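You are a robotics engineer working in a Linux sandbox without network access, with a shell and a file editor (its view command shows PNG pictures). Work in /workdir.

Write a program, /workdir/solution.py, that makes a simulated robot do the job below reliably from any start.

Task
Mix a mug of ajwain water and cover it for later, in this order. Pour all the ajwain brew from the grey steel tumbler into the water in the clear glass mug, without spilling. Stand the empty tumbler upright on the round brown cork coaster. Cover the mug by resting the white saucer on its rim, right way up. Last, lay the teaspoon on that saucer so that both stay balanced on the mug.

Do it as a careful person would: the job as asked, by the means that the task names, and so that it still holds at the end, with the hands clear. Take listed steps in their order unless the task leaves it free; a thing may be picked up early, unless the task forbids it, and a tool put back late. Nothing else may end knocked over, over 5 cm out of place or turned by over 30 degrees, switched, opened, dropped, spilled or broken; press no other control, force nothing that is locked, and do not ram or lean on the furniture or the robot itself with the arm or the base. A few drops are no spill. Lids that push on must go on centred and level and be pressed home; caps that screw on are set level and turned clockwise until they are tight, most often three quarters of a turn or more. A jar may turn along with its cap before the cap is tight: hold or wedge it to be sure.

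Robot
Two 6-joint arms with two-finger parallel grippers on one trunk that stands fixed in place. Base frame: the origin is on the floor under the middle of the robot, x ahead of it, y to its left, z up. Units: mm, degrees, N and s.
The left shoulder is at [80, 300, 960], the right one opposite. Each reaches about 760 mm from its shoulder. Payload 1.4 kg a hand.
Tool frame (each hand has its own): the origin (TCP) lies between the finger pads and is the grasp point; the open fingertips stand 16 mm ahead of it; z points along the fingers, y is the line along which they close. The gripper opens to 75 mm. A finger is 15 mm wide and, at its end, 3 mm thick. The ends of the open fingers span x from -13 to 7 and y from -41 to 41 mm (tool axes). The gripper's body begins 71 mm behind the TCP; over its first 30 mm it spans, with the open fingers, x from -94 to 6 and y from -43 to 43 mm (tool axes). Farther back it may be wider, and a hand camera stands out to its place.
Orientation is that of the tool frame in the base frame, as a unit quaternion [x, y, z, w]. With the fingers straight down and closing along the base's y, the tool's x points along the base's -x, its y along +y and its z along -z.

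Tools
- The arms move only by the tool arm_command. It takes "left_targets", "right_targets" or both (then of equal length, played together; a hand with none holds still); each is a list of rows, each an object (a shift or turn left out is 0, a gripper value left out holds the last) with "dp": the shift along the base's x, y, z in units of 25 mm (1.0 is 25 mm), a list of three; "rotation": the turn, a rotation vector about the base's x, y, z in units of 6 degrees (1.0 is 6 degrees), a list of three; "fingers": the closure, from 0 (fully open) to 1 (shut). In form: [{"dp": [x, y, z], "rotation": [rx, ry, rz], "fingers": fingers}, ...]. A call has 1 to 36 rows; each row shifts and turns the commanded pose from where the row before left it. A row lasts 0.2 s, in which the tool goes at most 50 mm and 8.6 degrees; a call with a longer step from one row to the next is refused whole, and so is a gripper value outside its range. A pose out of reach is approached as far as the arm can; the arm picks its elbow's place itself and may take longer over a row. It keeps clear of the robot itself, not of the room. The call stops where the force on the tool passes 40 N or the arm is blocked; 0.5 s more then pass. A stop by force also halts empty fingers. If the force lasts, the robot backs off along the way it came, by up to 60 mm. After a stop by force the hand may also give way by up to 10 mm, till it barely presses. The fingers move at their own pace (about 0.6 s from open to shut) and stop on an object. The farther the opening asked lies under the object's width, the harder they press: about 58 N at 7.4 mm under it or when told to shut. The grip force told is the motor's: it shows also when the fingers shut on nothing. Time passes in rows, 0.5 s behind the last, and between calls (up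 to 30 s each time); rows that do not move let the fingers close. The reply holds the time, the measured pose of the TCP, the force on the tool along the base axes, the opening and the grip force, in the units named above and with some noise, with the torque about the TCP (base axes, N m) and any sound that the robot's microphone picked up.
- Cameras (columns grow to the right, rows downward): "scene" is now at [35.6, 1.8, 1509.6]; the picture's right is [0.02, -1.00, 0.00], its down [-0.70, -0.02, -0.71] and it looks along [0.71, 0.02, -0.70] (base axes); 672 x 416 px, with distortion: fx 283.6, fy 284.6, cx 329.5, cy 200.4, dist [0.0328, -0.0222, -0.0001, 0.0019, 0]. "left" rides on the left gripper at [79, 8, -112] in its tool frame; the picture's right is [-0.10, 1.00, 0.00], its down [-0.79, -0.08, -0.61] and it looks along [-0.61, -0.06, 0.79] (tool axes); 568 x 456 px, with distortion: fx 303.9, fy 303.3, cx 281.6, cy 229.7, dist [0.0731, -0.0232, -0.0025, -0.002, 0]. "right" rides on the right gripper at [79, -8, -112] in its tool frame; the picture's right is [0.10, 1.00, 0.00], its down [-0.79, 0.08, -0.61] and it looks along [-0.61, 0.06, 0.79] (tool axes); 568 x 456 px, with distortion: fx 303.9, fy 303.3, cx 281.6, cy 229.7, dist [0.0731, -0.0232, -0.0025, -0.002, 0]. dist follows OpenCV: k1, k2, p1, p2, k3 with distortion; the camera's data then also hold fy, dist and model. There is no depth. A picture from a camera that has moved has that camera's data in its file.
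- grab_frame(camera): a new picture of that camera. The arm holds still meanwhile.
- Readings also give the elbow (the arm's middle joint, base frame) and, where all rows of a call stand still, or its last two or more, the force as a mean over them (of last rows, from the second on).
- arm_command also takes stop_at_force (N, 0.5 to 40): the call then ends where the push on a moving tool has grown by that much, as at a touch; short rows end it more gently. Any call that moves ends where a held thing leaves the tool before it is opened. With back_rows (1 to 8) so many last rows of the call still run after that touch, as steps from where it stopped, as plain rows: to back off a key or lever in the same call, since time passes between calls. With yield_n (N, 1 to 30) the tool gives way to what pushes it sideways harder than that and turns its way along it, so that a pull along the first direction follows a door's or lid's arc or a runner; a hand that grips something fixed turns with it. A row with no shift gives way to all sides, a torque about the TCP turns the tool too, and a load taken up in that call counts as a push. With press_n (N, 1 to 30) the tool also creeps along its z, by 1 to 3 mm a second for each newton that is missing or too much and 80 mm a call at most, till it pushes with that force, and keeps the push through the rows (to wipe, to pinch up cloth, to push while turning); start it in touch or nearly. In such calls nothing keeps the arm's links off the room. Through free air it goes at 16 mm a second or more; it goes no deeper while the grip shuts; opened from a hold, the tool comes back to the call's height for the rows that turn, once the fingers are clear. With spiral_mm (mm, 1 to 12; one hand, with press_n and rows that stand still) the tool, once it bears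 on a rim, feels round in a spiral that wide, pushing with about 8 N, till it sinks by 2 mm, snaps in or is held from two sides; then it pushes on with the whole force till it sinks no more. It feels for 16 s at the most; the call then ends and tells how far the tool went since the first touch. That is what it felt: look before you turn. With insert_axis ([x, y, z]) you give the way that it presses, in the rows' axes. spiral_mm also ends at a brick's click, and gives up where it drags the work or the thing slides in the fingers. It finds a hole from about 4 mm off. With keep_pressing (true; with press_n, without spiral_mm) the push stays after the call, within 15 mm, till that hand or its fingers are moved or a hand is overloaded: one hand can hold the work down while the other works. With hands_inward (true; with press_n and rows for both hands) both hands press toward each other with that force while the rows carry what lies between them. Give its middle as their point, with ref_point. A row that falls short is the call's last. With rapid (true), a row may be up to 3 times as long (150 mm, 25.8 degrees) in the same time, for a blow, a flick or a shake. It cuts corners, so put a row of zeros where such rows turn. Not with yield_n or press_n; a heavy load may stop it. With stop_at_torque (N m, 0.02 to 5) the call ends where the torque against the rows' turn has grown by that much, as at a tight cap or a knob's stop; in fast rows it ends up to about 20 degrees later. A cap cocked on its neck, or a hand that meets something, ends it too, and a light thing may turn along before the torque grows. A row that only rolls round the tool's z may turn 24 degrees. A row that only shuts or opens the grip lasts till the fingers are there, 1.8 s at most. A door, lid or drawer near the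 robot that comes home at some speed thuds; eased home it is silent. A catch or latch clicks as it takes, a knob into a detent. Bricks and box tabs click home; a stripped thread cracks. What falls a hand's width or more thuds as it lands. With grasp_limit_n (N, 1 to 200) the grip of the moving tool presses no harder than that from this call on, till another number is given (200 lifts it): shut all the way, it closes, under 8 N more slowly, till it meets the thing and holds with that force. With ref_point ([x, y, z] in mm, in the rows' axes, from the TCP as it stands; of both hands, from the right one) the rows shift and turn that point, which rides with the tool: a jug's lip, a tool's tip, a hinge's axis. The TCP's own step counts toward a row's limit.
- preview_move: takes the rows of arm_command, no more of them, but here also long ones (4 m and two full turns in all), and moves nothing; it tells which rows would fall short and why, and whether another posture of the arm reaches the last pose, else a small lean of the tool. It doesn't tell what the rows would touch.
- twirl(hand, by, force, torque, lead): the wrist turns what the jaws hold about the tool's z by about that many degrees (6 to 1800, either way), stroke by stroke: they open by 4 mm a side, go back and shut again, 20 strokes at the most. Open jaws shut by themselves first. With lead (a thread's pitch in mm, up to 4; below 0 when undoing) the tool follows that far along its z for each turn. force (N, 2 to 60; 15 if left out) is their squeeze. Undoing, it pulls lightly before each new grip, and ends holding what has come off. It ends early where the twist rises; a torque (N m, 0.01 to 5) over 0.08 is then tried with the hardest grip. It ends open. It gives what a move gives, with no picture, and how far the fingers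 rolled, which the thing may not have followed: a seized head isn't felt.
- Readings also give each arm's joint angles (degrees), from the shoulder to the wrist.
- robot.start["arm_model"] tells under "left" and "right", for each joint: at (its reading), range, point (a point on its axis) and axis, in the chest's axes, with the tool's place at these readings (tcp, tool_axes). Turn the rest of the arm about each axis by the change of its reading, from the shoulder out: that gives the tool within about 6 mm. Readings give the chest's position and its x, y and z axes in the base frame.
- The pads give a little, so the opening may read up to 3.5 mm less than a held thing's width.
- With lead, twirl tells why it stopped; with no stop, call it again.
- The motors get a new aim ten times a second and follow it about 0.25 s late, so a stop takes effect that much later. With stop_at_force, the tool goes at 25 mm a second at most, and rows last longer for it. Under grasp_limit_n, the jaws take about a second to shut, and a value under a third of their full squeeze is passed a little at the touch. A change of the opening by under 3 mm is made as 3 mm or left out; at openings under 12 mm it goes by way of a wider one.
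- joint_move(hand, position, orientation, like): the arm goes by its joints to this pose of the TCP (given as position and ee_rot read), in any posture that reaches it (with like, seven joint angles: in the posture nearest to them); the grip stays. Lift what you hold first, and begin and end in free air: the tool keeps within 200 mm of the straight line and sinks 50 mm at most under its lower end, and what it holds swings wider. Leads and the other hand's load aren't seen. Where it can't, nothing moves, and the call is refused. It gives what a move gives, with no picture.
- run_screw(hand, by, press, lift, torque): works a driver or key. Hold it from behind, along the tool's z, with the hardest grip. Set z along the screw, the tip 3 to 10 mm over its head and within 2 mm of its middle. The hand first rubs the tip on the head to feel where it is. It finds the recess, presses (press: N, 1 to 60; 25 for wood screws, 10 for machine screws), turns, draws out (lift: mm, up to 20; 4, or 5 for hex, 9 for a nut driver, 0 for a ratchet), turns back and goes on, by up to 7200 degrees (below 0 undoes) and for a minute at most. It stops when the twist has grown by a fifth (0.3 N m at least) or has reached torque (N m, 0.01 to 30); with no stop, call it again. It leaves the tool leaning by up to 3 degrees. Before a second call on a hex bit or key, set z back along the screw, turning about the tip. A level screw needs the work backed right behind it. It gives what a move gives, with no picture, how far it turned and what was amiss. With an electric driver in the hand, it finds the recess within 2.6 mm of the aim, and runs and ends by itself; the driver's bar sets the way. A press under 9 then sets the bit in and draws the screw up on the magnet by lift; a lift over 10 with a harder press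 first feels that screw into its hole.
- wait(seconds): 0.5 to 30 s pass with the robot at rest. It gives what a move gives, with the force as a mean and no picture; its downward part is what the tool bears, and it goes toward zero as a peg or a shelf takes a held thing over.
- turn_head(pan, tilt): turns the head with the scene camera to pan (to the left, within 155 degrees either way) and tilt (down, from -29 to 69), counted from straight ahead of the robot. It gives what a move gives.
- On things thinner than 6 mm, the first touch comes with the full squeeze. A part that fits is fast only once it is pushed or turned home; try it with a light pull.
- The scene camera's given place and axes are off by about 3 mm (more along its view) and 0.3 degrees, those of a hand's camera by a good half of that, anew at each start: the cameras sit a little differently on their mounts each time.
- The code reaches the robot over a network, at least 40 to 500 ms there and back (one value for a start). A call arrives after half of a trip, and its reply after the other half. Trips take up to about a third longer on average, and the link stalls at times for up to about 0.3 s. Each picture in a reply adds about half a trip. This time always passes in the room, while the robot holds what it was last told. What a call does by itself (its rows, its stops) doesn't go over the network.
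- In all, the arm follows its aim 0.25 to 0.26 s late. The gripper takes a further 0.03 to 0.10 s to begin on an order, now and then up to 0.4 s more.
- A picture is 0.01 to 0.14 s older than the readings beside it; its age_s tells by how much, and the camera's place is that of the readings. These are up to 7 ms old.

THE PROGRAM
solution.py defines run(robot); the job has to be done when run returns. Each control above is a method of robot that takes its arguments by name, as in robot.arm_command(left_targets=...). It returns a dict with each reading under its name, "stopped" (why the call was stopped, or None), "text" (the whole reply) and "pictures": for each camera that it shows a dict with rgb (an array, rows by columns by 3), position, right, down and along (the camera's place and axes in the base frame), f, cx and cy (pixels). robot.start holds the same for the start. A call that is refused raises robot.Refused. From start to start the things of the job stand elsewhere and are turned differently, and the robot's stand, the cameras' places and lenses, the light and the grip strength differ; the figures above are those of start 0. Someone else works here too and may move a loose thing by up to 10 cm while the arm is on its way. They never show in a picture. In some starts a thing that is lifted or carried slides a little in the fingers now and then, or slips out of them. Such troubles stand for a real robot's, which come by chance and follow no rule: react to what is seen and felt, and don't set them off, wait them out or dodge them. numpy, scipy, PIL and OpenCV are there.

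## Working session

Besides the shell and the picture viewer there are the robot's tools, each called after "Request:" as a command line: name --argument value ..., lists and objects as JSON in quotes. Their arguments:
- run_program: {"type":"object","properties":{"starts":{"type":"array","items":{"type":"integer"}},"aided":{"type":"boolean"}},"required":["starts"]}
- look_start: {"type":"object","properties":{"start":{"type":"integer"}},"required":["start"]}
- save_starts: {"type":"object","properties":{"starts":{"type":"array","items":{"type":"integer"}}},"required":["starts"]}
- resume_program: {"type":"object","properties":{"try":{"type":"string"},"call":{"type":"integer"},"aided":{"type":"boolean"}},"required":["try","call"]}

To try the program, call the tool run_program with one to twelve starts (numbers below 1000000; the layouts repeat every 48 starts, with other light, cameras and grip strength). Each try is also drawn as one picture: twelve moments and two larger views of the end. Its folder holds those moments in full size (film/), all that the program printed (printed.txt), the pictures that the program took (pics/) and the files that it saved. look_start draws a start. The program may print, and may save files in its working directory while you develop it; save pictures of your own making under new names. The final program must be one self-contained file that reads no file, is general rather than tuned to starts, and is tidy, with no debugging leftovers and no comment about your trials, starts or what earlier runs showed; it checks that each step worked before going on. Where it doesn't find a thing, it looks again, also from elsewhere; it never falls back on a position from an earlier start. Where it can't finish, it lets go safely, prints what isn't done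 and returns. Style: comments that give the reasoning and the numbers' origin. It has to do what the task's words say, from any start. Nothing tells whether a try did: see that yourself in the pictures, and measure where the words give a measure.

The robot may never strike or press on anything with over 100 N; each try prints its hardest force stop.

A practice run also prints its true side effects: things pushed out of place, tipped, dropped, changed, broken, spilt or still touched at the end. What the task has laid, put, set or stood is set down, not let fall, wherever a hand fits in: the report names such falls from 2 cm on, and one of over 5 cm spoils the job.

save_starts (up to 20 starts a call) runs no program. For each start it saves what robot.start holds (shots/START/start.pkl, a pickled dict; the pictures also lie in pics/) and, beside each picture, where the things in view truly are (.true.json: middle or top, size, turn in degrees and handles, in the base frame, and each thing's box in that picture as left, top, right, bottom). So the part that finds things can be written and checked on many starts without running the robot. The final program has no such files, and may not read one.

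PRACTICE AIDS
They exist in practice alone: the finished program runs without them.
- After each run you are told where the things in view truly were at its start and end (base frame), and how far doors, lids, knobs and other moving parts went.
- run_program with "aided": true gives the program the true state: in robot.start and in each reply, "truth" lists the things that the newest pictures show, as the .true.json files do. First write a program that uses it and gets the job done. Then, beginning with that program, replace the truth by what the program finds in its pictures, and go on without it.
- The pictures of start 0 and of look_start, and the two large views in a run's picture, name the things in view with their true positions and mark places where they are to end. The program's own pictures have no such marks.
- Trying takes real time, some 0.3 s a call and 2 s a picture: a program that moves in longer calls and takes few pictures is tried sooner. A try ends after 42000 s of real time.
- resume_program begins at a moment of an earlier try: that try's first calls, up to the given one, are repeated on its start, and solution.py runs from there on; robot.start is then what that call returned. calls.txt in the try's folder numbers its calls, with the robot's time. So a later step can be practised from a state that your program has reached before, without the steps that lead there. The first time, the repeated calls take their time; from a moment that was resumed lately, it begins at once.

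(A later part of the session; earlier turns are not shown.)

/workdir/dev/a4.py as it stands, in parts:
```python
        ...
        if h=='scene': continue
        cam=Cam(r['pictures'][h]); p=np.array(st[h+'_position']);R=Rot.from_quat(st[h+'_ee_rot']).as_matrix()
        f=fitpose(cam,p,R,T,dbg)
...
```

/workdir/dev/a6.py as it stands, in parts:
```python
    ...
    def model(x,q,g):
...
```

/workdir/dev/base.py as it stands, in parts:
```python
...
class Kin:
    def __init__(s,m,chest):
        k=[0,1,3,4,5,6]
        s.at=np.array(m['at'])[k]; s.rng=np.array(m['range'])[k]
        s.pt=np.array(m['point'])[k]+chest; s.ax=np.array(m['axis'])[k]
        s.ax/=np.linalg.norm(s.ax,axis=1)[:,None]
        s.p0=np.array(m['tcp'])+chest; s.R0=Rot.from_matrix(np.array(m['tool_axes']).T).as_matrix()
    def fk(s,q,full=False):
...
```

View /workdir/dev/t.png

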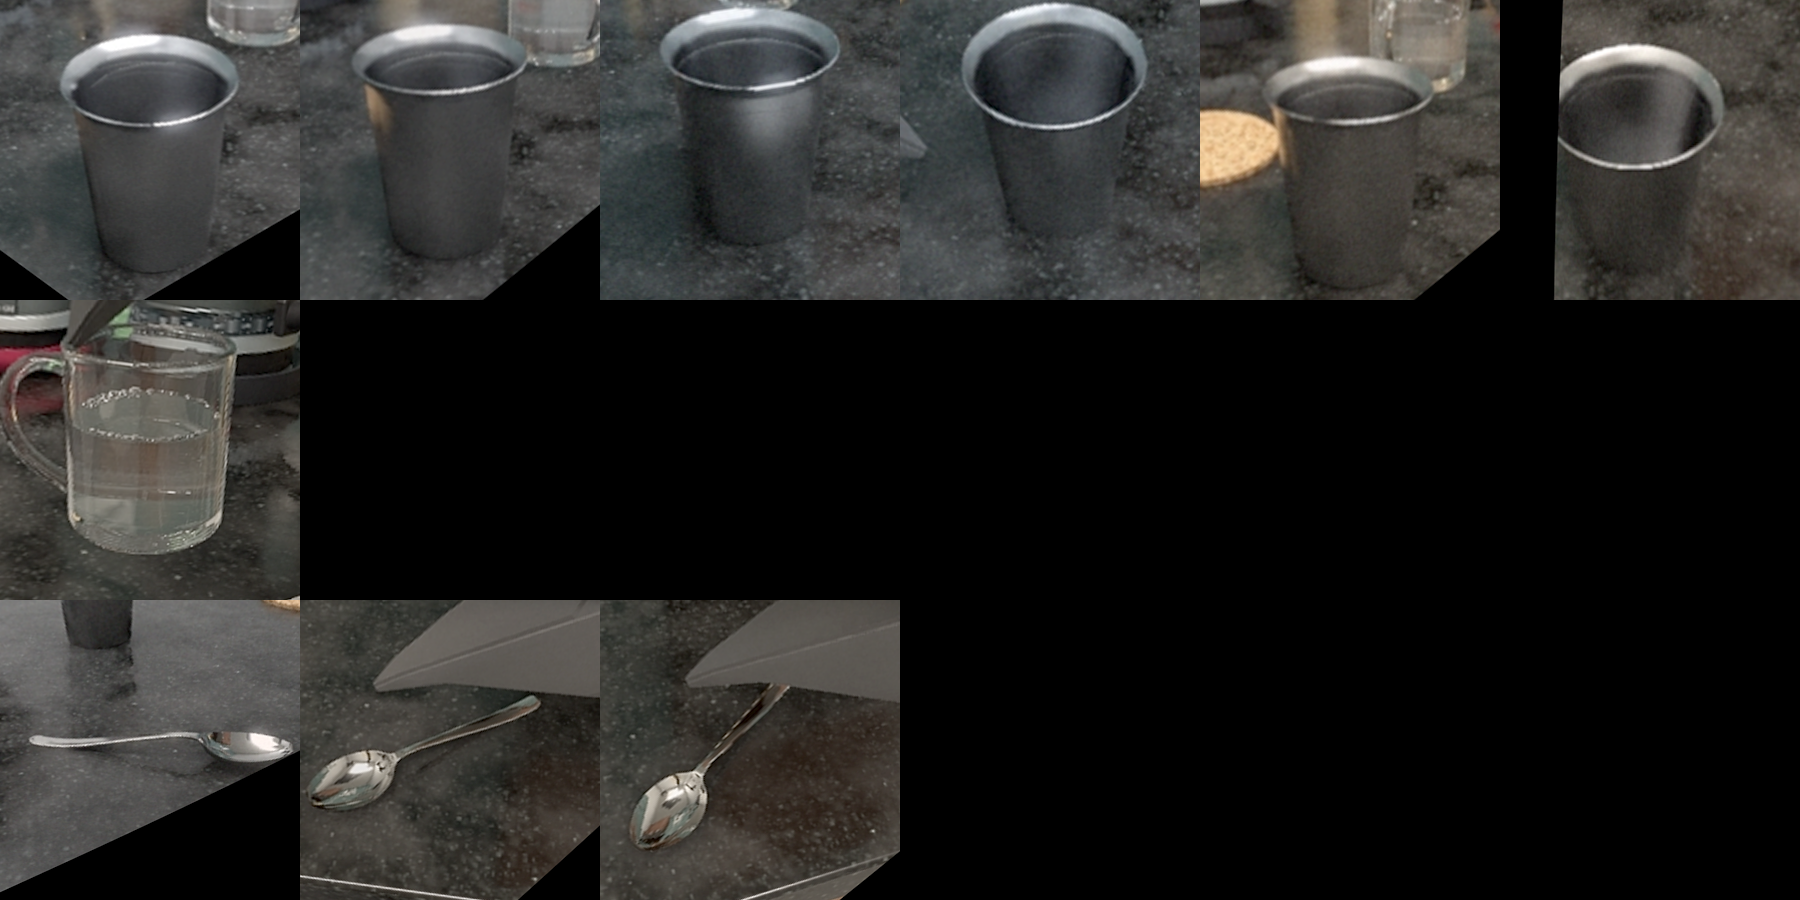

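```bash
cd /workdir; mkdir -p src; cat > src/p1.py <<'E'
import itertools

import cv2
import numpy as np
from scipy.spatial.transform import Rotation

# Units: mm, degrees, N. Poses are 4x4 matrices; most helpers take whole stacks of them.
COUNTER = 910.0                        # height of the worktop
SIDES = {"left": 1, "right": -1}       # sign of each shoulder's y
OPEN = 75.0                            # the gripper's full opening


class Trouble(Exception):
    """A step cannot be carried out, or did not work."""


# ---------------------------------------------------------------- geometry

def shift(x=0.0, y=0.0, z=0.0):
    x, y, z = np.broadcast_arrays(x, y, z)
    pose = np.broadcast_to(np.eye(4), x.shape + (4, 4)).copy()
    pose[..., :3, 3] = np.stack([x, y, z], -1)
    return pose


def turn(axis, degrees):
    i, j = {"x": (1, 2), "y": (2, 0), "z": (0, 1)}[axis]
    angle = np.radians(degrees)
    pose = shift(0 * angle)
    pose[..., i, i] = pose[..., j, j] = np.cos(angle)
    pose[..., j, i], pose[..., i, j] = np.sin(angle), -np.sin(angle)
    return pose


def nudge(step):
    """The pose that is a shift (first three numbers) and a rotation vector (last three)."""
    pose = shift(*step[:3])
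    pose[:3, :3] = cv2.Rodrigues(np.radians(step[3:6]))[0]
    return pose


def step_of(pose):
    """The inverse of nudge."""
    return np.r_[pose[:3, 3], Rotation.from_matrix(pose[:3, :3]).as_rotvec(degrees=True)]


def inverse(pose):
    return np.linalg.inv(pose)


def carry(pose, points):
    return np.asarray(points, float) @ np.swapaxes(pose[..., :3, :3], -1, -2) + pose[..., None, :3, 3]


def place(pose):
    return pose[..., :3, 3]


def lean(pose):
    """Angle of the pose's z axis from the vertical."""
    return np.degrees(np.arccos(np.clip(pose[..., 2, 2], -1, 1)))


def bearing(vector):
    return np.degrees(np.arctan2(vector[..., 1], vector[..., 0]))


def wrap(degrees):
    return (degrees + 180) % 360 - 180


def length(vector):
    return np.linalg.norm(vector, axis=-1)


def grid(*axes):
    """Every combination of the given values, as one flat array for each axis."""
    return [a.ravel().astype(float) for a in np.meshgrid(*axes, indexing="ij")]


def arc(radius, height, start=-180, end=180, count=48):
    angle = np.radians(start + (end - start) * (np.arange(count) + 0.5) / count)
    return np.column_stack([radius * np.cos(angle), radius * np.sin(angle), np.full(count, float(height))])


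def aim(heading, pitch, roll=0.0):
    """Tool orientation: fingers along the heading, pitched below the horizontal. At roll 0 they
    close sideways and the hand camera hangs underneath."""
    return turn("z", heading) @ turn("y", pitch) @ turn("x", roll) @ turn("y", 90.0)


class Picture:
    """One frame with its lens. The pose is the one given with it, errors included."""

    def __init__(self, camera, data):
        self.camera = camera
        self.rgb = cv2.GaussianBlur(np.asarray(data["rgb"], np.float32), (0, 0), 0.7)
        self.pose = shift(*data["position"])
        axes = np.column_stack([data["right"], data["down"], data["along"]])
        self.pose[:3, :3] = Rotation.from_matrix(axes).as_matrix()
        self.focal = np.array([data["f"], data["fy"]], float)
        self.centre = np.array([data["cx"], data["cy"]], float)
        self.dist = np.array(data["dist"], float)
        self.size = np.array(self.rgb.shape[1::-1])

    def pixels(self, points):
        """Where points, given in the camera's own frame, show. Those behind it land far outside."""
        depth = np.maximum(points[..., 2], 1.0)
        x, y = points[..., 0] / depth, points[..., 1] / depth
        k1, k2, p1, p2, k3 = self.dist
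        r2 = np.minimum(x * x + y * y, 2.5)          # the lens polynomial only holds in the picture
        gain = 1 + r2 * (k1 + r2 * (k2 + r2 * k3))
        bent = [x * gain + 2 * p1 * x * y + p2 * (r2 + 2 * x * x), y * gain + 2 * p2 * x * y + p1 * (r2 + 2 * y * y)]
        return np.stack(bent, -1) * self.focal + self.centre

    def inside(self, pixels, border=3):
        return ((pixels > border) & (pixels < self.size - 1 - border)).all(-1)


def sample(image, pixels):
    """The image's values at any array of pixel places, interpolated."""
    flat = pixels.reshape(-1, 2).astype(np.float32)
    rows = np.pad(flat, ((0, 1024 - len(flat) % 1024), (0, 0))).reshape(-1, 1024, 2)   # remap wants a 2-D map
    values = cv2.remap(image, rows, None, cv2.INTER_LINEAR, borderMode=cv2.BORDER_REPLICATE)
    return values.reshape((-1,) + image.shape[2:])[:len(flat)].reshape(pixels.shape[:-1] + image.shape[2:])


# ---------------------------------------------------------------- kinematics

class Chain:
    """One arm in closed form. A posture is six angles: the heading of the arm's plane, the pitch of
    the upper arm, the bends of the elbow and of the wrist in that plane, the wrist's yaw and roll."""

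    def __init__(self, model, chest):
        real = [0, 1, 3, 4, 5, 6]                    # the list of seven holds one dummy joint
        points = np.array(model["point"])[real] + chest
        axes = np.array(model["axis"])[real]
        tool = shift(*(np.array(model["tcp"]) + chest))
        tool[:3, :3] = Rotation.from_matrix(np.array(model["tool_axes"]).T).as_matrix()
        wrist = points[5] + axes[5] * ((points[4] - points[5]) @ axes[5])    # where the last two axes cross
        self.base = np.r_[points[0, :2], points[1, 2]]
        self.links = [length(a - b) for a, b in itertools.pairwise([self.base, *points[1:4], wrist])]
        self.flange = shift(*-carry(inverse(tool), [wrist])[0])
        posture = self.solve(tool)[0]
        frames = self.frames(posture)
        sense = np.sign([axis @ frame[:3, k] for axis, frame, k in zip(axes, frames, (2, 1, 1, 1, 2, 0))])
        ends = posture[:, None] + sense[:, None] * (np.array(model["range"])[real] - np.array(model["at"])[real, None])
        self.low, self.high = ends.min(1), ends.max(1)
        self.low[2] = 9.0      # a straighter elbow is singular, and would add under 2 mm of reach

    def frames(self, posture):
        """The frames after each of the six joints, and the tool's."""
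        angle = np.moveaxis(posture, -1, 0)
        frames = [shift(*self.base) @ turn("z", angle[0])]
        for link, axis, value in zip(self.links + [0.0], "yyyzx", angle[1:]):
            frames.append(frames[-1] @ shift(link) @ turn(axis, value))
        return frames + [frames[-1] @ turn("y", 90.0) @ self.flange]

    def solve(self, tool):
        """The elbow-up posture for a tool pose, and how far the arm is too short for it."""
        wrist = tool @ inverse(self.flange)
        offset = place(wrist) - self.base
        heading = bearing(offset)
        m = turn("z", -heading) @ wrist @ turn("y", -90.0)
        pitch = np.arctan2(-m[..., 2, 0], m[..., 0, 0])
        yaw = np.arcsin(np.clip(m[..., 1, 0], -1, 1))
        roll = np.arctan2(-m[..., 1, 2], m[..., 1, 1])
        shoulder, upper, fore, last = self.links
        out = length(offset[..., :2]) - shoulder - last * np.cos(pitch)
        up = offset[..., 2] + last * np.sin(pitch)
        span = np.hypot(out, up)
        elbow = np.arccos(np.clip((span ** 2 - upper ** 2 - fore ** 2) / (2 * upper * fore), -1, 1))
        lift = -np.arctan2(up, out) - np.arctan2(fore * np.sin(elbow), upper + fore * np.cos(elbow))
        angles = np.degrees(np.stack([lift, elbow, pitch - lift - elbow, yaw, roll], -1))
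        return np.concatenate([heading[..., None], wrap(angles)], -1), np.maximum(span - upper - fore, 0)

    def slack(self, posture):
        """Degrees left to the nearest joint limit."""
        return np.minimum(posture - self.low, self.high - posture).min(-1)

    def bend(self, posture, error, load):
        """What the joints truly stand beyond their readings: a zero error each (error[:6]), and sag
        under the weight's torque (error[6:10], degrees per N m, for the joints that carry it)."""
        frames = self.frames(posture)
        joints = [place(f) for f in frames]
        hand = place(frames[6] @ shift(-44, 0, -100))
        # Rough weights of upper arm, forearm, wrist and hand; the sag rates were fitted with these.
        weights = [((joints[1] + joints[2]) / 2, 14), ((joints[2] + joints[3]) / 2, 10), (joints[4], 8),
                   (hand, 7), (joints[6], load)]
        bend = np.broadcast_to(error[:6], posture.shape).copy()
        for joint, axis in ((1, 1), (2, 1), (3, 1), (4, 2)):
            lever = sum(newtons * (point - joints[joint]) for point, newtons in weights[joint - 1:]) / 1000
            about = frames[joint][..., :3, axis]
            bend[..., joint] += error[5 + joint] * (lever[..., 0] * about[..., 1] - lever[..., 1] * about[..., 0])
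        return bend

    def footing(self, error):
        """How the arm's mount is shifted (error[10:13]) and tipped (error[13:15])."""
        return shift(*self.base) @ nudge(np.r_[error[10:15], 0]) @ shift(*-self.base)

    def true_pose(self, posture, error, load):
        return self.footing(error) @ self.frames(posture + self.bend(posture, error, load))[-1]

    def true_posture(self, tool, error, load):
        """The readings at which the tool truly has this pose, and their slack (below 0: no such)."""
        posture, short = self.solve(inverse(self.footing(error)) @ tool)
        posture = posture - self.bend(posture, error, load)
        return posture, self.slack(posture) - short
E
cat > dev/t1.py <<'E'
import sys,pickle,time; sys.path.insert(0,'src')
from p1 import *
np.set_printoptions(precision=2,suppress=True,linewidth=200)
s,log=pickle.load(open('runs/007_start0/log.pkl','rb'))
C={h:Chain(s['arm_model'][h],np.array(s['chest position'])) for h in SIDES}
for h,c in C.items(): print(c.base,c.links,place(c.flange),c.low,c.high)
for h,st,r in log[:-1:8]:
    T=shift(*st[h+'_position']);T[:3,:3]=Rotation.from_quat(st[h+'_ee_rot']).as_matrix()
    g,sh=C[h].solve(T); print(h,g,sh,np.array(st[h+'_joint angles'])[[0,1,3,4,5,6]],step_of(inverse(T)@C[h].frames(g)[-1]))
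e=np.r_[1,1,-2,3,1,2,.04,.15,.15,.8,10,2,3,.3,-.5]
t=time.time(); T2=C[h].true_pose(g,e,2); print(time.time()-t, C[h].true_posture(T2,e,2)[0]-g, C[h].bend(g,e*np.r_[[0]*6,[1]*9],0))
E
python3 dev/t1.py
```

```text
[ 59.9 300.1 960. ] [np.float64(20.000249998437525), np.float64(264.0182190683059), np.float64(252.23096558511608), np.float64(74.05805451716778)] [ 43.93   0.03 166.27] [-173.   -178.      9.    -74.23  -88.   -118.  ] [148.    28.   161.24 101.77  88.   118.  ]
[  59.9 -299.9  960. ] [np.float64(20.041955992367626), np.float64(263.9766277532919), np.float64(252.24553514383555), np.float64(73.9972543245945)] [ 43.94   0.   166.27] [-148.   -178.02    9.    -74.23  -88.   -118.01] [173.    27.98 161.25 101.77  88.   117.99]
left [ -9.85 -77.18  44.85  86.13 -21.99  -1.26] 0.0 [ 9.8 12.8 58.6 72.3 67.9  1.2] [ 0.  0.  0.  0. -0.  0.]
left [ -39.67 -102.15   87.7    67.63    9.83   84.94] 0.0 [ 39.7 -12.2 101.5  53.8  99.8 -84.9] [0. 0. 0. 0. 0. 0.]
left [-33.28 -88.65  75.89  71.35  19.63 -16.35] 0.0 [ 33.2   1.3  89.7  57.6 109.6  16.4] [ 0.  0.  0. -0.  0.  0.]
right [-10.5  -72.89  49.69  84.47  40.95 -13.56] 0.0 [-10.5  17.2  63.3  70.8  49.1 -13.6] [ 0. -0.  0. -0.  0.  0.]
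right [ 54.   -74.9   49.58  83.   -26.09  41.19] 0.0 [ 54.   15.2  63.1  69.4 116.1  41.2] [ 0.  0.  0.  0.  0. -0.]
right [ 45.49 -85.    59.95  62.85 -12.82   4.02] 0.0 [ 45.5   5.   73.8  49.  102.8   4. ] [ 0.  0.  0.  0.  0. -0.]
0.0010499954223632812 [ 0.   -0.01  0.01  0.01  0.    0.  ] [0.   0.26 0.87 0.19 0.05 0.  ]
```

```bash
cd /workdir; cat > dev/det.py <<'E'
import sys,pickle,time,json; sys.path.insert(0,'src')
from p1 import *
np.set_printoptions(precision=2,suppress=True,linewidth=200)
def wall(radius, low, high, count=5):
    return np.array([[0, side*radius, z] for side in (1,-1) for z in np.linspace(low, high, count)],float)
def probes(name):
    # (channel, cap, weight, bright, [dark...])
    if name=='saucer':
        return [(0,1.0,.6,arc(69,18,count=20),[arc(82,19,count=20)]),(0,1.0,.4,arc(30,6,count=10),[arc(88,19,count=10)])]
    if name=='coaster':
        return [(1,.35,.5,arc(44,6,count=20),[arc(57,4,count=20)]),(0,.8,.3,arc(44,6,count=20),[arc(57,4,count=20)]),(1,.35,.2,arc(20,6,count=8),[arc(62,4,count=8)])]
    if name=='tumbler':
        return [(0,.7,.4,arc(35.5,91,-90,90,12),[arc(25,91,-90,90,12)]),
                (0,.5,.2,arc(35.5,91,-90,90,12),[arc(46,91,-90,90,12)]),
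                (0,.5,.4,arc(36,93,90,270,12),[arc(27,93,90,270,12),arc(45,93,90,270,12)]),
                ]
    if name=='mug':
        return [(0,.5,.4,arc(34,4,100,260,12),[arc(45,0,100,260,12)]),
                (0,.4,.3,wall(35,12,75),[wall(45,12,75)]),
                (0,.4,.2,arc(18,25,count=10),[arc(70,25,count=10)]),
                (0,.15,.1,arc(37,90,-80,80,10),[arc(47,90,-80,80,10)])]
def channels(pic):
    l=np.log(pic.rgb+10)
    return [l.mean(2),l[...,0]-l[...,2]]
def score(pic,name,x,y):
    eye=place(pic.pose); P=inverse(pic.pose)@shift(x,y,COUNTER)@turn('z',np.degrees(np.arctan2(y-eye[1],x-eye[0])))
    ch=channels(pic); tot=0
    for c,cap,w,hi,los in probes(name):
        f=lambda X: sample(ch[c],pic.pixels(carry(P,X)))
        tot=tot+w*np.clip((f(hi)-np.max([f(l) for l in los],0))/cap,-1,1).mean(-1)
    return tot
N={'saucer':'saucer','coaster':'coaster','tumbler':'steel tumbler','mug':'rim of the glass mug'}
if __name__=='__main__':
  x,y=grid(np.arange(260,900,4),np.arange(-560,560,4)); k=np.hypot(x-60,abs(y)-300)<880; x,y=x[k],y[k]
  for s in range(60):
    d=pickle.load(open(f'shots/{s}/start.pkl','rb')); T={t['name']:t for t in json.load(open(f'shots/{s}/pics/000_scene.true.json'))['things']}
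    pic=Picture('scene',d['pictures']['scene']); o=f'{s:2d}';t0=time.time()
    for n in N:
        c=np.array(T[N[n]].get('centre') or T[N[n]]['top'])[:2]; sc=score(pic,n,x,y); near=np.hypot(x-c[0],y-c[1])
        i=np.argmax(np.where(near<20,sc,-9)); j=np.argmax(np.where(near>45,sc,-9))
        o+=' | %s %.2f(%3d,%3d) vs %.2f@%4d,%4d%s'%(n[:3],sc[i],x[i]-c[0],y[i]-c[1],sc[j],x[j],y[j],'!!' if sc[j]>sc[i]-.05 else '  ')
    print(o)
  print(time.time()-t0)
E
python3 dev/det.py
```

```text
 0 | sau 1.00( -2,  4) vs 0.59@ 672, 452   | coa 0.82( -7,  6) vs 0.36@ 272, 516   | tum 0.86( -4,  7) vs 0.43@ 808,-200   | mug 0.92( -1,  9) vs 0.79@ 628, 208  
 1 | sau 1.00(  4,  3) vs 0.55@ 632,  40   | coa 0.87(  2,  5) vs 0.40@ 284,-300   | tum 0.80(  1,  3) vs 0.44@ 852,-248   | mug 0.93(  0,  0) vs 0.73@ 600,  40  
 2 | sau 1.00( -5, -7) vs 0.56@ 692, 212   | coa 0.87( -7, -6) vs 0.30@ 264,  80   | tum 0.80( -4, -3) vs 0.44@ 808,-100   | mug 0.85( -5, -4) vs 0.71@ 664, 196  
 3 | sau 1.00(  1, -3) vs 0.64@ 668, 452   | coa 0.87( -2,  4) vs 0.35@ 264,   4   | tum 0.89( -4,  2) vs 0.44@ 808,-212   | mug 0.83(  3,  4) vs 0.68@ 592, 140  
 4 | sau 1.00(  1, -2) vs 0.61@ 668, 420   | coa 0.86( -4,  0) vs 0.38@ 280, 500   | tum 0.76( -4,  0) vs 0.40@ 808,-208   | mug 0.89(  2,  2) vs 0.70@ 644, 216  
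 5 | sau 1.00( -4, -9) vs 0.54@ 692, 132   | coa 0.72( -9, -8) vs 0.34@ 816, 264   | tum 0.83( -3, -8) vs 0.44@ 804,-128   | mug 0.86( -2, -8) vs 0.80@ 672, 148  
 6 | sau 1.00(  0, -5) vs 0.48@ 488,-480   | coa 0.64(  6,  3) vs 0.48@ 308, 424   | tum 0.58( -4,  1) vs 0.40@ 860,-312   | mug 0.79( -5, -1) vs 0.66@ 476, 468  
 7 | sau 1.00( 10, -3) vs 0.56@ 692,  20   | coa 0.80(  6,  2) vs 0.38@ 264,-556   | tum 0.82(  2,  1) vs 0.46@ 816,-300   | mug 0.86(  9,  2) vs 0.76@ 660,  28  
 8 | sau 1.00( -6,  0) vs 0.55@ 752, 452   | coa 0.80(  3,  3) vs 0.35@ 264,   8   | tum 0.65( -6, -1) vs 0.47@ 804,-208   | mug 0.90( -6,  3) vs 0.67@ 644, 424  
 9 | sau 1.00(  0, -4) vs 0.57@ 736, 256   | coa 0.81( -1,  0) vs 0.41@ 272,-300   | tum 0.79(  0,  0) vs 0.46@ 860,-140   | mug 0.81(  2, -5) vs 0.67@ 708, 260  
10 | sau 1.00(  1,  0) vs 0.58@ 676, 444   | coa 0.92(  1,  0) vs 0.37@ 276, 508   | tum 0.90( -2, -1) vs 0.43@ 816,-176   | mug 0.84(  2,  3) vs 0.74@ 536,  92  
11 | sau 1.00(-10,  1) vs 0.57@ 732, 128   | coa 0.73(-16, -2) vs 0.44@ 300,-420   | tum 0.66(-12, -6) vs 0.39@ 844,-136   | mug 0.84( -9, -2) vs 0.76@ 704, 140  
12 | sau 1.00(  4, -5) vs 0.55@ 648, 104   | coa 0.74( -6, -3) vs 0.35@ 264,   8   | tum 0.73( -3, -1) vs 0.43@ 816,-212   | mug 0.89( -2, -2) vs 0.76@ 620, 100  
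13 | sau 1.00( -9, -3) vs 0.59@ 660, 440   | coa 0.87( -7, -1) vs 0.33@ 260,   8   | tum 0.70(-12, -3) vs 0.46@ 800,-208   | mug 0.87( -7,  3) vs 0.66@ 644, 124  
14 | sau 1.00(  3, -4) vs 0.55@ 744,  64   | coa 0.77( -9,  0) vs 0.41@ 324,-496   | tum 0.80( -7, -2) vs 0.40@ 856,-256   | mug 0.81(  1,  3) vs 0.79@ 728,  36!!
15 | sau 1.00(  1,  0) vs 0.47@ 516,-476   | coa 0.59(  4,  5) vs 0.48@ 316,-424   | tum 0.59( -3,  3) vs 0.44@ 852,-164   | mug 0.96(  1,  0) vs 0.66@ 508,-440  
16 | sau 1.00( -9, -4) vs 0.55@ 680, 108   | coa 0.82( -2, -5) vs 0.36@ 656,  60   | tum 0.71( -7, -6) vs 0.44@ 804,-304   | mug 0.77( -8, -8) vs 0.72@ 672,  84!!
17 | sau 1.00(  2,  0) vs 0.60@ 668, 424   | coa 0.79( -4,  2) vs 0.37@ 268, 512   | tum 0.67(  0,  0) vs 0.43@ 808,-208   | mug 0.82(  0, -4) vs 0.71@ 596, 120  
18 | sau 1.00(  2,  1) vs 0.60@ 668, 452   | coa 0.89(  6,  6) vs 0.38@ 264, 148   | tum 0.72( -1,  2) vs 0.44@ 824,-180   | mug 0.93(  1,  5) vs 0.72@ 632, 204  
19 | sau 1.00(  0, -1) vs 0.54@ 708, 272   | coa 0.82( -3,  4) vs 0.40@ 308,-412   | tum 0.48(  0,  0) vs 0.44@ 856,-136!! | mug 0.80(  2,  7) vs 0.74@ 680, 260  
20 | sau 0.52(  4, -2) vs 0.50@ 644, 164!! | coa 0.93(  0, -3) vs 0.44@ 312,-428   | tum 0.66( -2, -3) vs 0.46@ 856,-260   | mug 0.89( -4, -4) vs 0.68@ 616, 156  
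21 | sau 1.00(  1, -2) vs 0.57@ 692, 292   | coa 0.74( -3, -4) vs 0.36@ 268, 556   | tum 0.83( -2, -1) vs 0.43@ 820,  -4   | mug 0.84(  6, -1) vs 0.76@ 680, 272  
22 | sau 1.00( 10, -2) vs 0.56@ 632, 144   | coa 0.87( 15,  3) vs 0.41@ 316,-416   | tum 0.63(  5,  0) vs 0.41@ 868,-216   | mug 0.84(  8,  1) vs 0.67@ 480, 476  
23 | sau 1.00( -1, -7) vs 0.53@ 676, 152   | coa 0.88(  0, -6) vs 0.42@ 308,-496   | tum 0.73( -2, -6) vs 0.45@ 852,-260   | mug 0.89(  3, -9) vs 0.79@ 652, 156  
24 | sau 1.00( -1, -6) vs 0.55@ 828, 228   | coa 0.71( -8, -2) vs 0.47@ 404, 428   | tum 0.59( -2, -5) vs 0.26@ 448,  68   | mug 0.88(  0, -1) vs 0.74@ 800, 220  
25 | sau 1.00(  9, -3) vs 0.58@ 820, -92   | coa 0.72( -4,  4) vs 0.42@ 316,-428   | tum 0.82(  1,  0) vs 0.37@ 868,-312   | mug 0.85(  3,  0) vs 0.71@ 800,-104  
26 | sau 1.00(  2, -3) vs 0.58@ 676, 432   | coa 0.75( -2, -3) vs 0.32@ 272,   4   | tum 0.68(  2, -4) vs 0.42@ 824,-188   | mug 0.90(  6, -2) vs 0.72@ 664, 160  
27 | sau 1.00(  4, -3) vs 0.50@ 676, 200   | coa 0.76( 14,  4) vs 0.33@ 268,   8   | tum 0.66(  0,  0) vs 0.45@ 816,-208   | mug 0.86(  6,  5) vs 0.62@ 808,-532  
28 | sau 1.00( -1,  4) vs 0.58@ 760, 212   | coa 0.81( -1,  4) vs 0.44@ 312,-416   | tum 0.61( -3,  2) vs 0.41@ 860,-136   | mug 0.82(  5,  6) vs 0.77@ 728, 212  
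29 | sau 1.00( -1,  0) vs 0.62@ 664, 448   | coa 0.79( -6,  5) vs 0.34@ 264,  12   | tum 0.84( -3,  0) vs 0.48@ 808,-208   | mug 0.86( -3,  1) vs 0.74@ 632,  56  
30 | sau 1.00( -6,  6) vs 0.49@ 760,  80   | coa 0.80( -5,  3) vs 0.38@ 284, 532   | tum 0.80( -3,  4) vs 0.41@ 804,-160   | mug 0.57(-11, 10) vs 0.67@ 744,  64!!
31 | sau 1.00( -1, -2) vs 0.57@ 688, 112   | coa 0.86( -6,  0) vs 0.32@ 864,  80   | tum 0.78( -4,  2) vs 0.44@ 812,-300   | mug 0.85( -6,  1) vs 0.73@ 668, 132  
32 | sau 1.00(  3, -1) vs 0.56@ 712, 144   | coa 0.73( -8,  2) vs 0.40@ 272,-296   | tum 0.78( -4,  0) vs 0.41@ 852,-208   | mug 0.89(  3,  1) vs 0.76@ 696, 124  
33 | sau 1.00( -2,  3) vs 0.53@ 668, 252   | coa 0.81( -3,  3) vs 0.31@ 268,  84   | tum 0.81( -4,  2) vs 0.39@ 812, -92   | mug 0.92(  1,  5) vs 0.64@ 880, 364  
34 | sau 1.00( -2, -1) vs 0.56@ 792,  64   | coa 0.77( -8,  4) vs 0.43@ 308,-416   | tum 0.81( -4,  3) vs 0.44@ 852,-136   | mug 0.81(  1,  7) vs 0.73@ 768,  44  
35 | sau 1.00(  1,  1) vs 0.57@ 656, 300   | coa 0.75( -4, -1) vs 0.35@ 288, 552   | tum 0.81(  1,  2) vs 0.40@ 812,-116   | mug 0.91(  2,  3) vs 0.76@ 632, 276  
36 | sau 1.00( -2, -4) vs 0.63@ 668, 416   | coa 0.89( -2,  0) vs 0.35@ 284, 484   | tum 0.78( -4, -4) vs 0.43@ 812,-176   | mug 0.89( -3,  1) vs 0.71@ 644,  64  
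37 | sau 1.00( 11,  2) vs 0.59@ 676, 452   | coa 0.69( 17,  7) vs 0.38@ 280, 508   | tum 0.70(  3,  1) vs 0.42@ 824,-180   | mug 0.84(  6,  4) vs 0.64@ 724,  36  
38 | sau 1.00( -4, -1) vs 0.57@ 664, 444   | coa 0.80( -7, -2) vs 0.34@ 264,   4   | tum 0.81( -7, -4) vs 0.47@ 804,-212   | mug 0.87( -6,  1) vs 0.74@ 652, 164  
39 | sau 1.00(  1,  1) vs 0.60@ 668, 428   | coa 0.88(  0,  6) vs 0.35@ 268,  16   | tum 0.84(  0,  0) vs 0.42@ 812,-204   | mug 0.86(  2,  6) vs 0.76@ 536, 108  
40 | sau 1.00( -4,  1) vs 0.51@ 760,  52   | coa 0.76( -9,  1) vs 0.41@ 304,-412   | tum 0.78( -8, -1) vs 0.42@ 852,-136   | mug 0.71( -3,  5) vs 0.75@ 740,  32!!
41 | sau 1.00( -7,  3) vs 0.56@ 672, 148   | coa 0.84(  3,  4) vs 0.33@ 284, 500   | tum 0.77( -3,  4) vs 0.46@ 800,-248   | mug 0.93( -2,  3) vs 0.68@ 648, 124  
42 | sau 1.00( -6,  2) vs 0.58@ 656, 248   | coa 0.80( -5,  2) vs 0.32@ 264,  52   | tum 0.64( -2,  3) vs 0.41@ 808,-160   | mug 0.80( -4,  2) vs 0.75@ 636, 232!!
43 | sau 1.00(-10, 10) vs 0.55@ 604,  76   | coa 0.91( -7,  6) vs 0.34@ 284,-464   | tum 0.79( -6,  0) vs 0.45@ 800,-172   | mug 0.70(  7,  1) vs 0.75@ 572,  64!!
44 | sau 0.89( -1,  7) vs 0.55@ 644,  88   | coa 0.85( -2,  2) vs 0.43@ 268,-304   | tum 0.69( -2,  0) vs 0.47@ 852,-208   | mug 0.95(  0,  3) vs 0.77@ 616, 104  
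45 | sau 1.00(  3,-10) vs 0.57@ 788, 148   | coa 0.79( -2, -6) vs 0.40@ 272,-304   | tum 0.83(  2, -6) vs 0.40@ 860, -56   | mug 0.91(  3, -4) vs 0.70@ 764, 160  
46 | sau 1.00(  3,  5) vs 0.58@ 740, -84   | coa 0.80(  0,  8) vs 0.39@ 260,-552   | tum 0.85(  0,  3) vs 0.45@ 816,-292   | mug 0.86(  0,  6) vs 0.70@ 712, -80  
47 | sau 1.00(  0, -3) vs 0.59@ 676, 264   | coa 0.83( -1, -2) vs 0.34@ 276, 512   | tum 0.83( -1, -2) vs 0.42@ 812,-212   | mug 0.93( -3, -1) vs 0.72@ 668, 244  
48 | sau 1.00( -2, -4) vs 0.60@ 672, 420   | coa 0.86( -3, -6) vs 0.40@ 280, 500   | tum 0.87( -4, -5) vs 0.44@ 808,-212   | mug 0.89( -1, -3) vs 0.77@ 632, 200  
49 | sau 1.00( -4,  3) vs 0.54@ 628,  40   | coa 0.88( -2,  1) vs 0.40@ 312,-500   | tum 0.81( -3, -1) vs 0.47@ 848,-248   | mug 0.95( -4,  4) vs 0.72@ 596,  28  
50 | sau 1.00( 11, -3) vs 0.57@ 700, 224   | coa 0.83(  9, -2) vs 0.31@ 732, 216   | tum 0.74(  4,  1) vs 0.41@ 820,-128   | mug 0.85( 11,  0) vs 0.73@ 680, 204  
51 | sau 1.00(  5, -3) vs 0.63@ 680, 424   | coa 0.78(  2,  0) vs 0.35@ 272,   8   | tum 0.74(  4, -2) vs 0.41@ 816,-208   | mug 0.90(  3,  0) vs 0.69@ 596, 136  
52 | sau 1.00( -3,  2) vs 0.60@ 672, 424   | coa 0.74( -4,  0) vs 0.39@ 284, 512   | tum 0.77( -4,  0) vs 0.40@ 812,-208   | mug 0.93(  2,  2) vs 0.76@ 644, 216  
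53 | sau 1.00( -4, -5) vs 0.55@ 692, 136   | coa 0.76( -9, -4) vs 0.33@ 264,-100   | tum 0.75( -7, -4) vs 0.42@ 812, -96   | mug 0.82( -6, -4) vs 0.80@ 676, 152!!
54 | sau 1.00(  4, -1) vs 0.49@ 484,-484   | coa 0.70( 10,  7) vs 0.41@ 280,-304   | tum 0.66(  0,  5) vs 0.42@ 860,-336   | mug 0.80( -1,  3) vs 0.66@ 748, -24  
55 | sau 1.00(  2, -3) vs 0.55@ 688,  16   | coa 0.75( -2, -2) vs 0.38@ 284, 532   | tum 0.76( -2, -3) vs 0.44@ 808,-296   | mug 0.89(  1, -2) vs 0.74@ 664,  20  
56 | sau 1.00(  6,  4) vs 0.58@ 712, 444   | coa 0.76( 11,  7) vs 0.36@ 268,  12   | tum 0.60(  2,  7) vs 0.45@ 812,-204   | mug 0.89(  2,  7) vs 0.70@ 660, 428  
57 | sau 1.00(  0,  0) vs 0.56@ 732, 260   | coa 0.79( -1,  4) vs 0.39@ 276, 300   | tum 0.79(  0,  4) vs 0.42@ 852,-160   | mug 0.82( -2,  3) vs 0.69@ 708, 264  
58 | sau 1.00(  5,  0) vs 0.59@ 676, 452   | coa 0.87(  5,  4) vs 0.34@ 268,  12   | tum 0.77(  2,  7) vs 0.44@ 824,-208   | mug 0.87(  6,  3) vs 0.72@ 540,  88  
59 | sau 1.00( -2,  9) vs 0.56@ 740, 136   | coa 0.79( -8,  6) vs 0.45@ 312,-412   | tum 0.68( -8,  6) vs 0.43@ 852,-128   | mug 0.87( -1, 10) vs 0.76@ 712, 148  
1.6380977630615234
```

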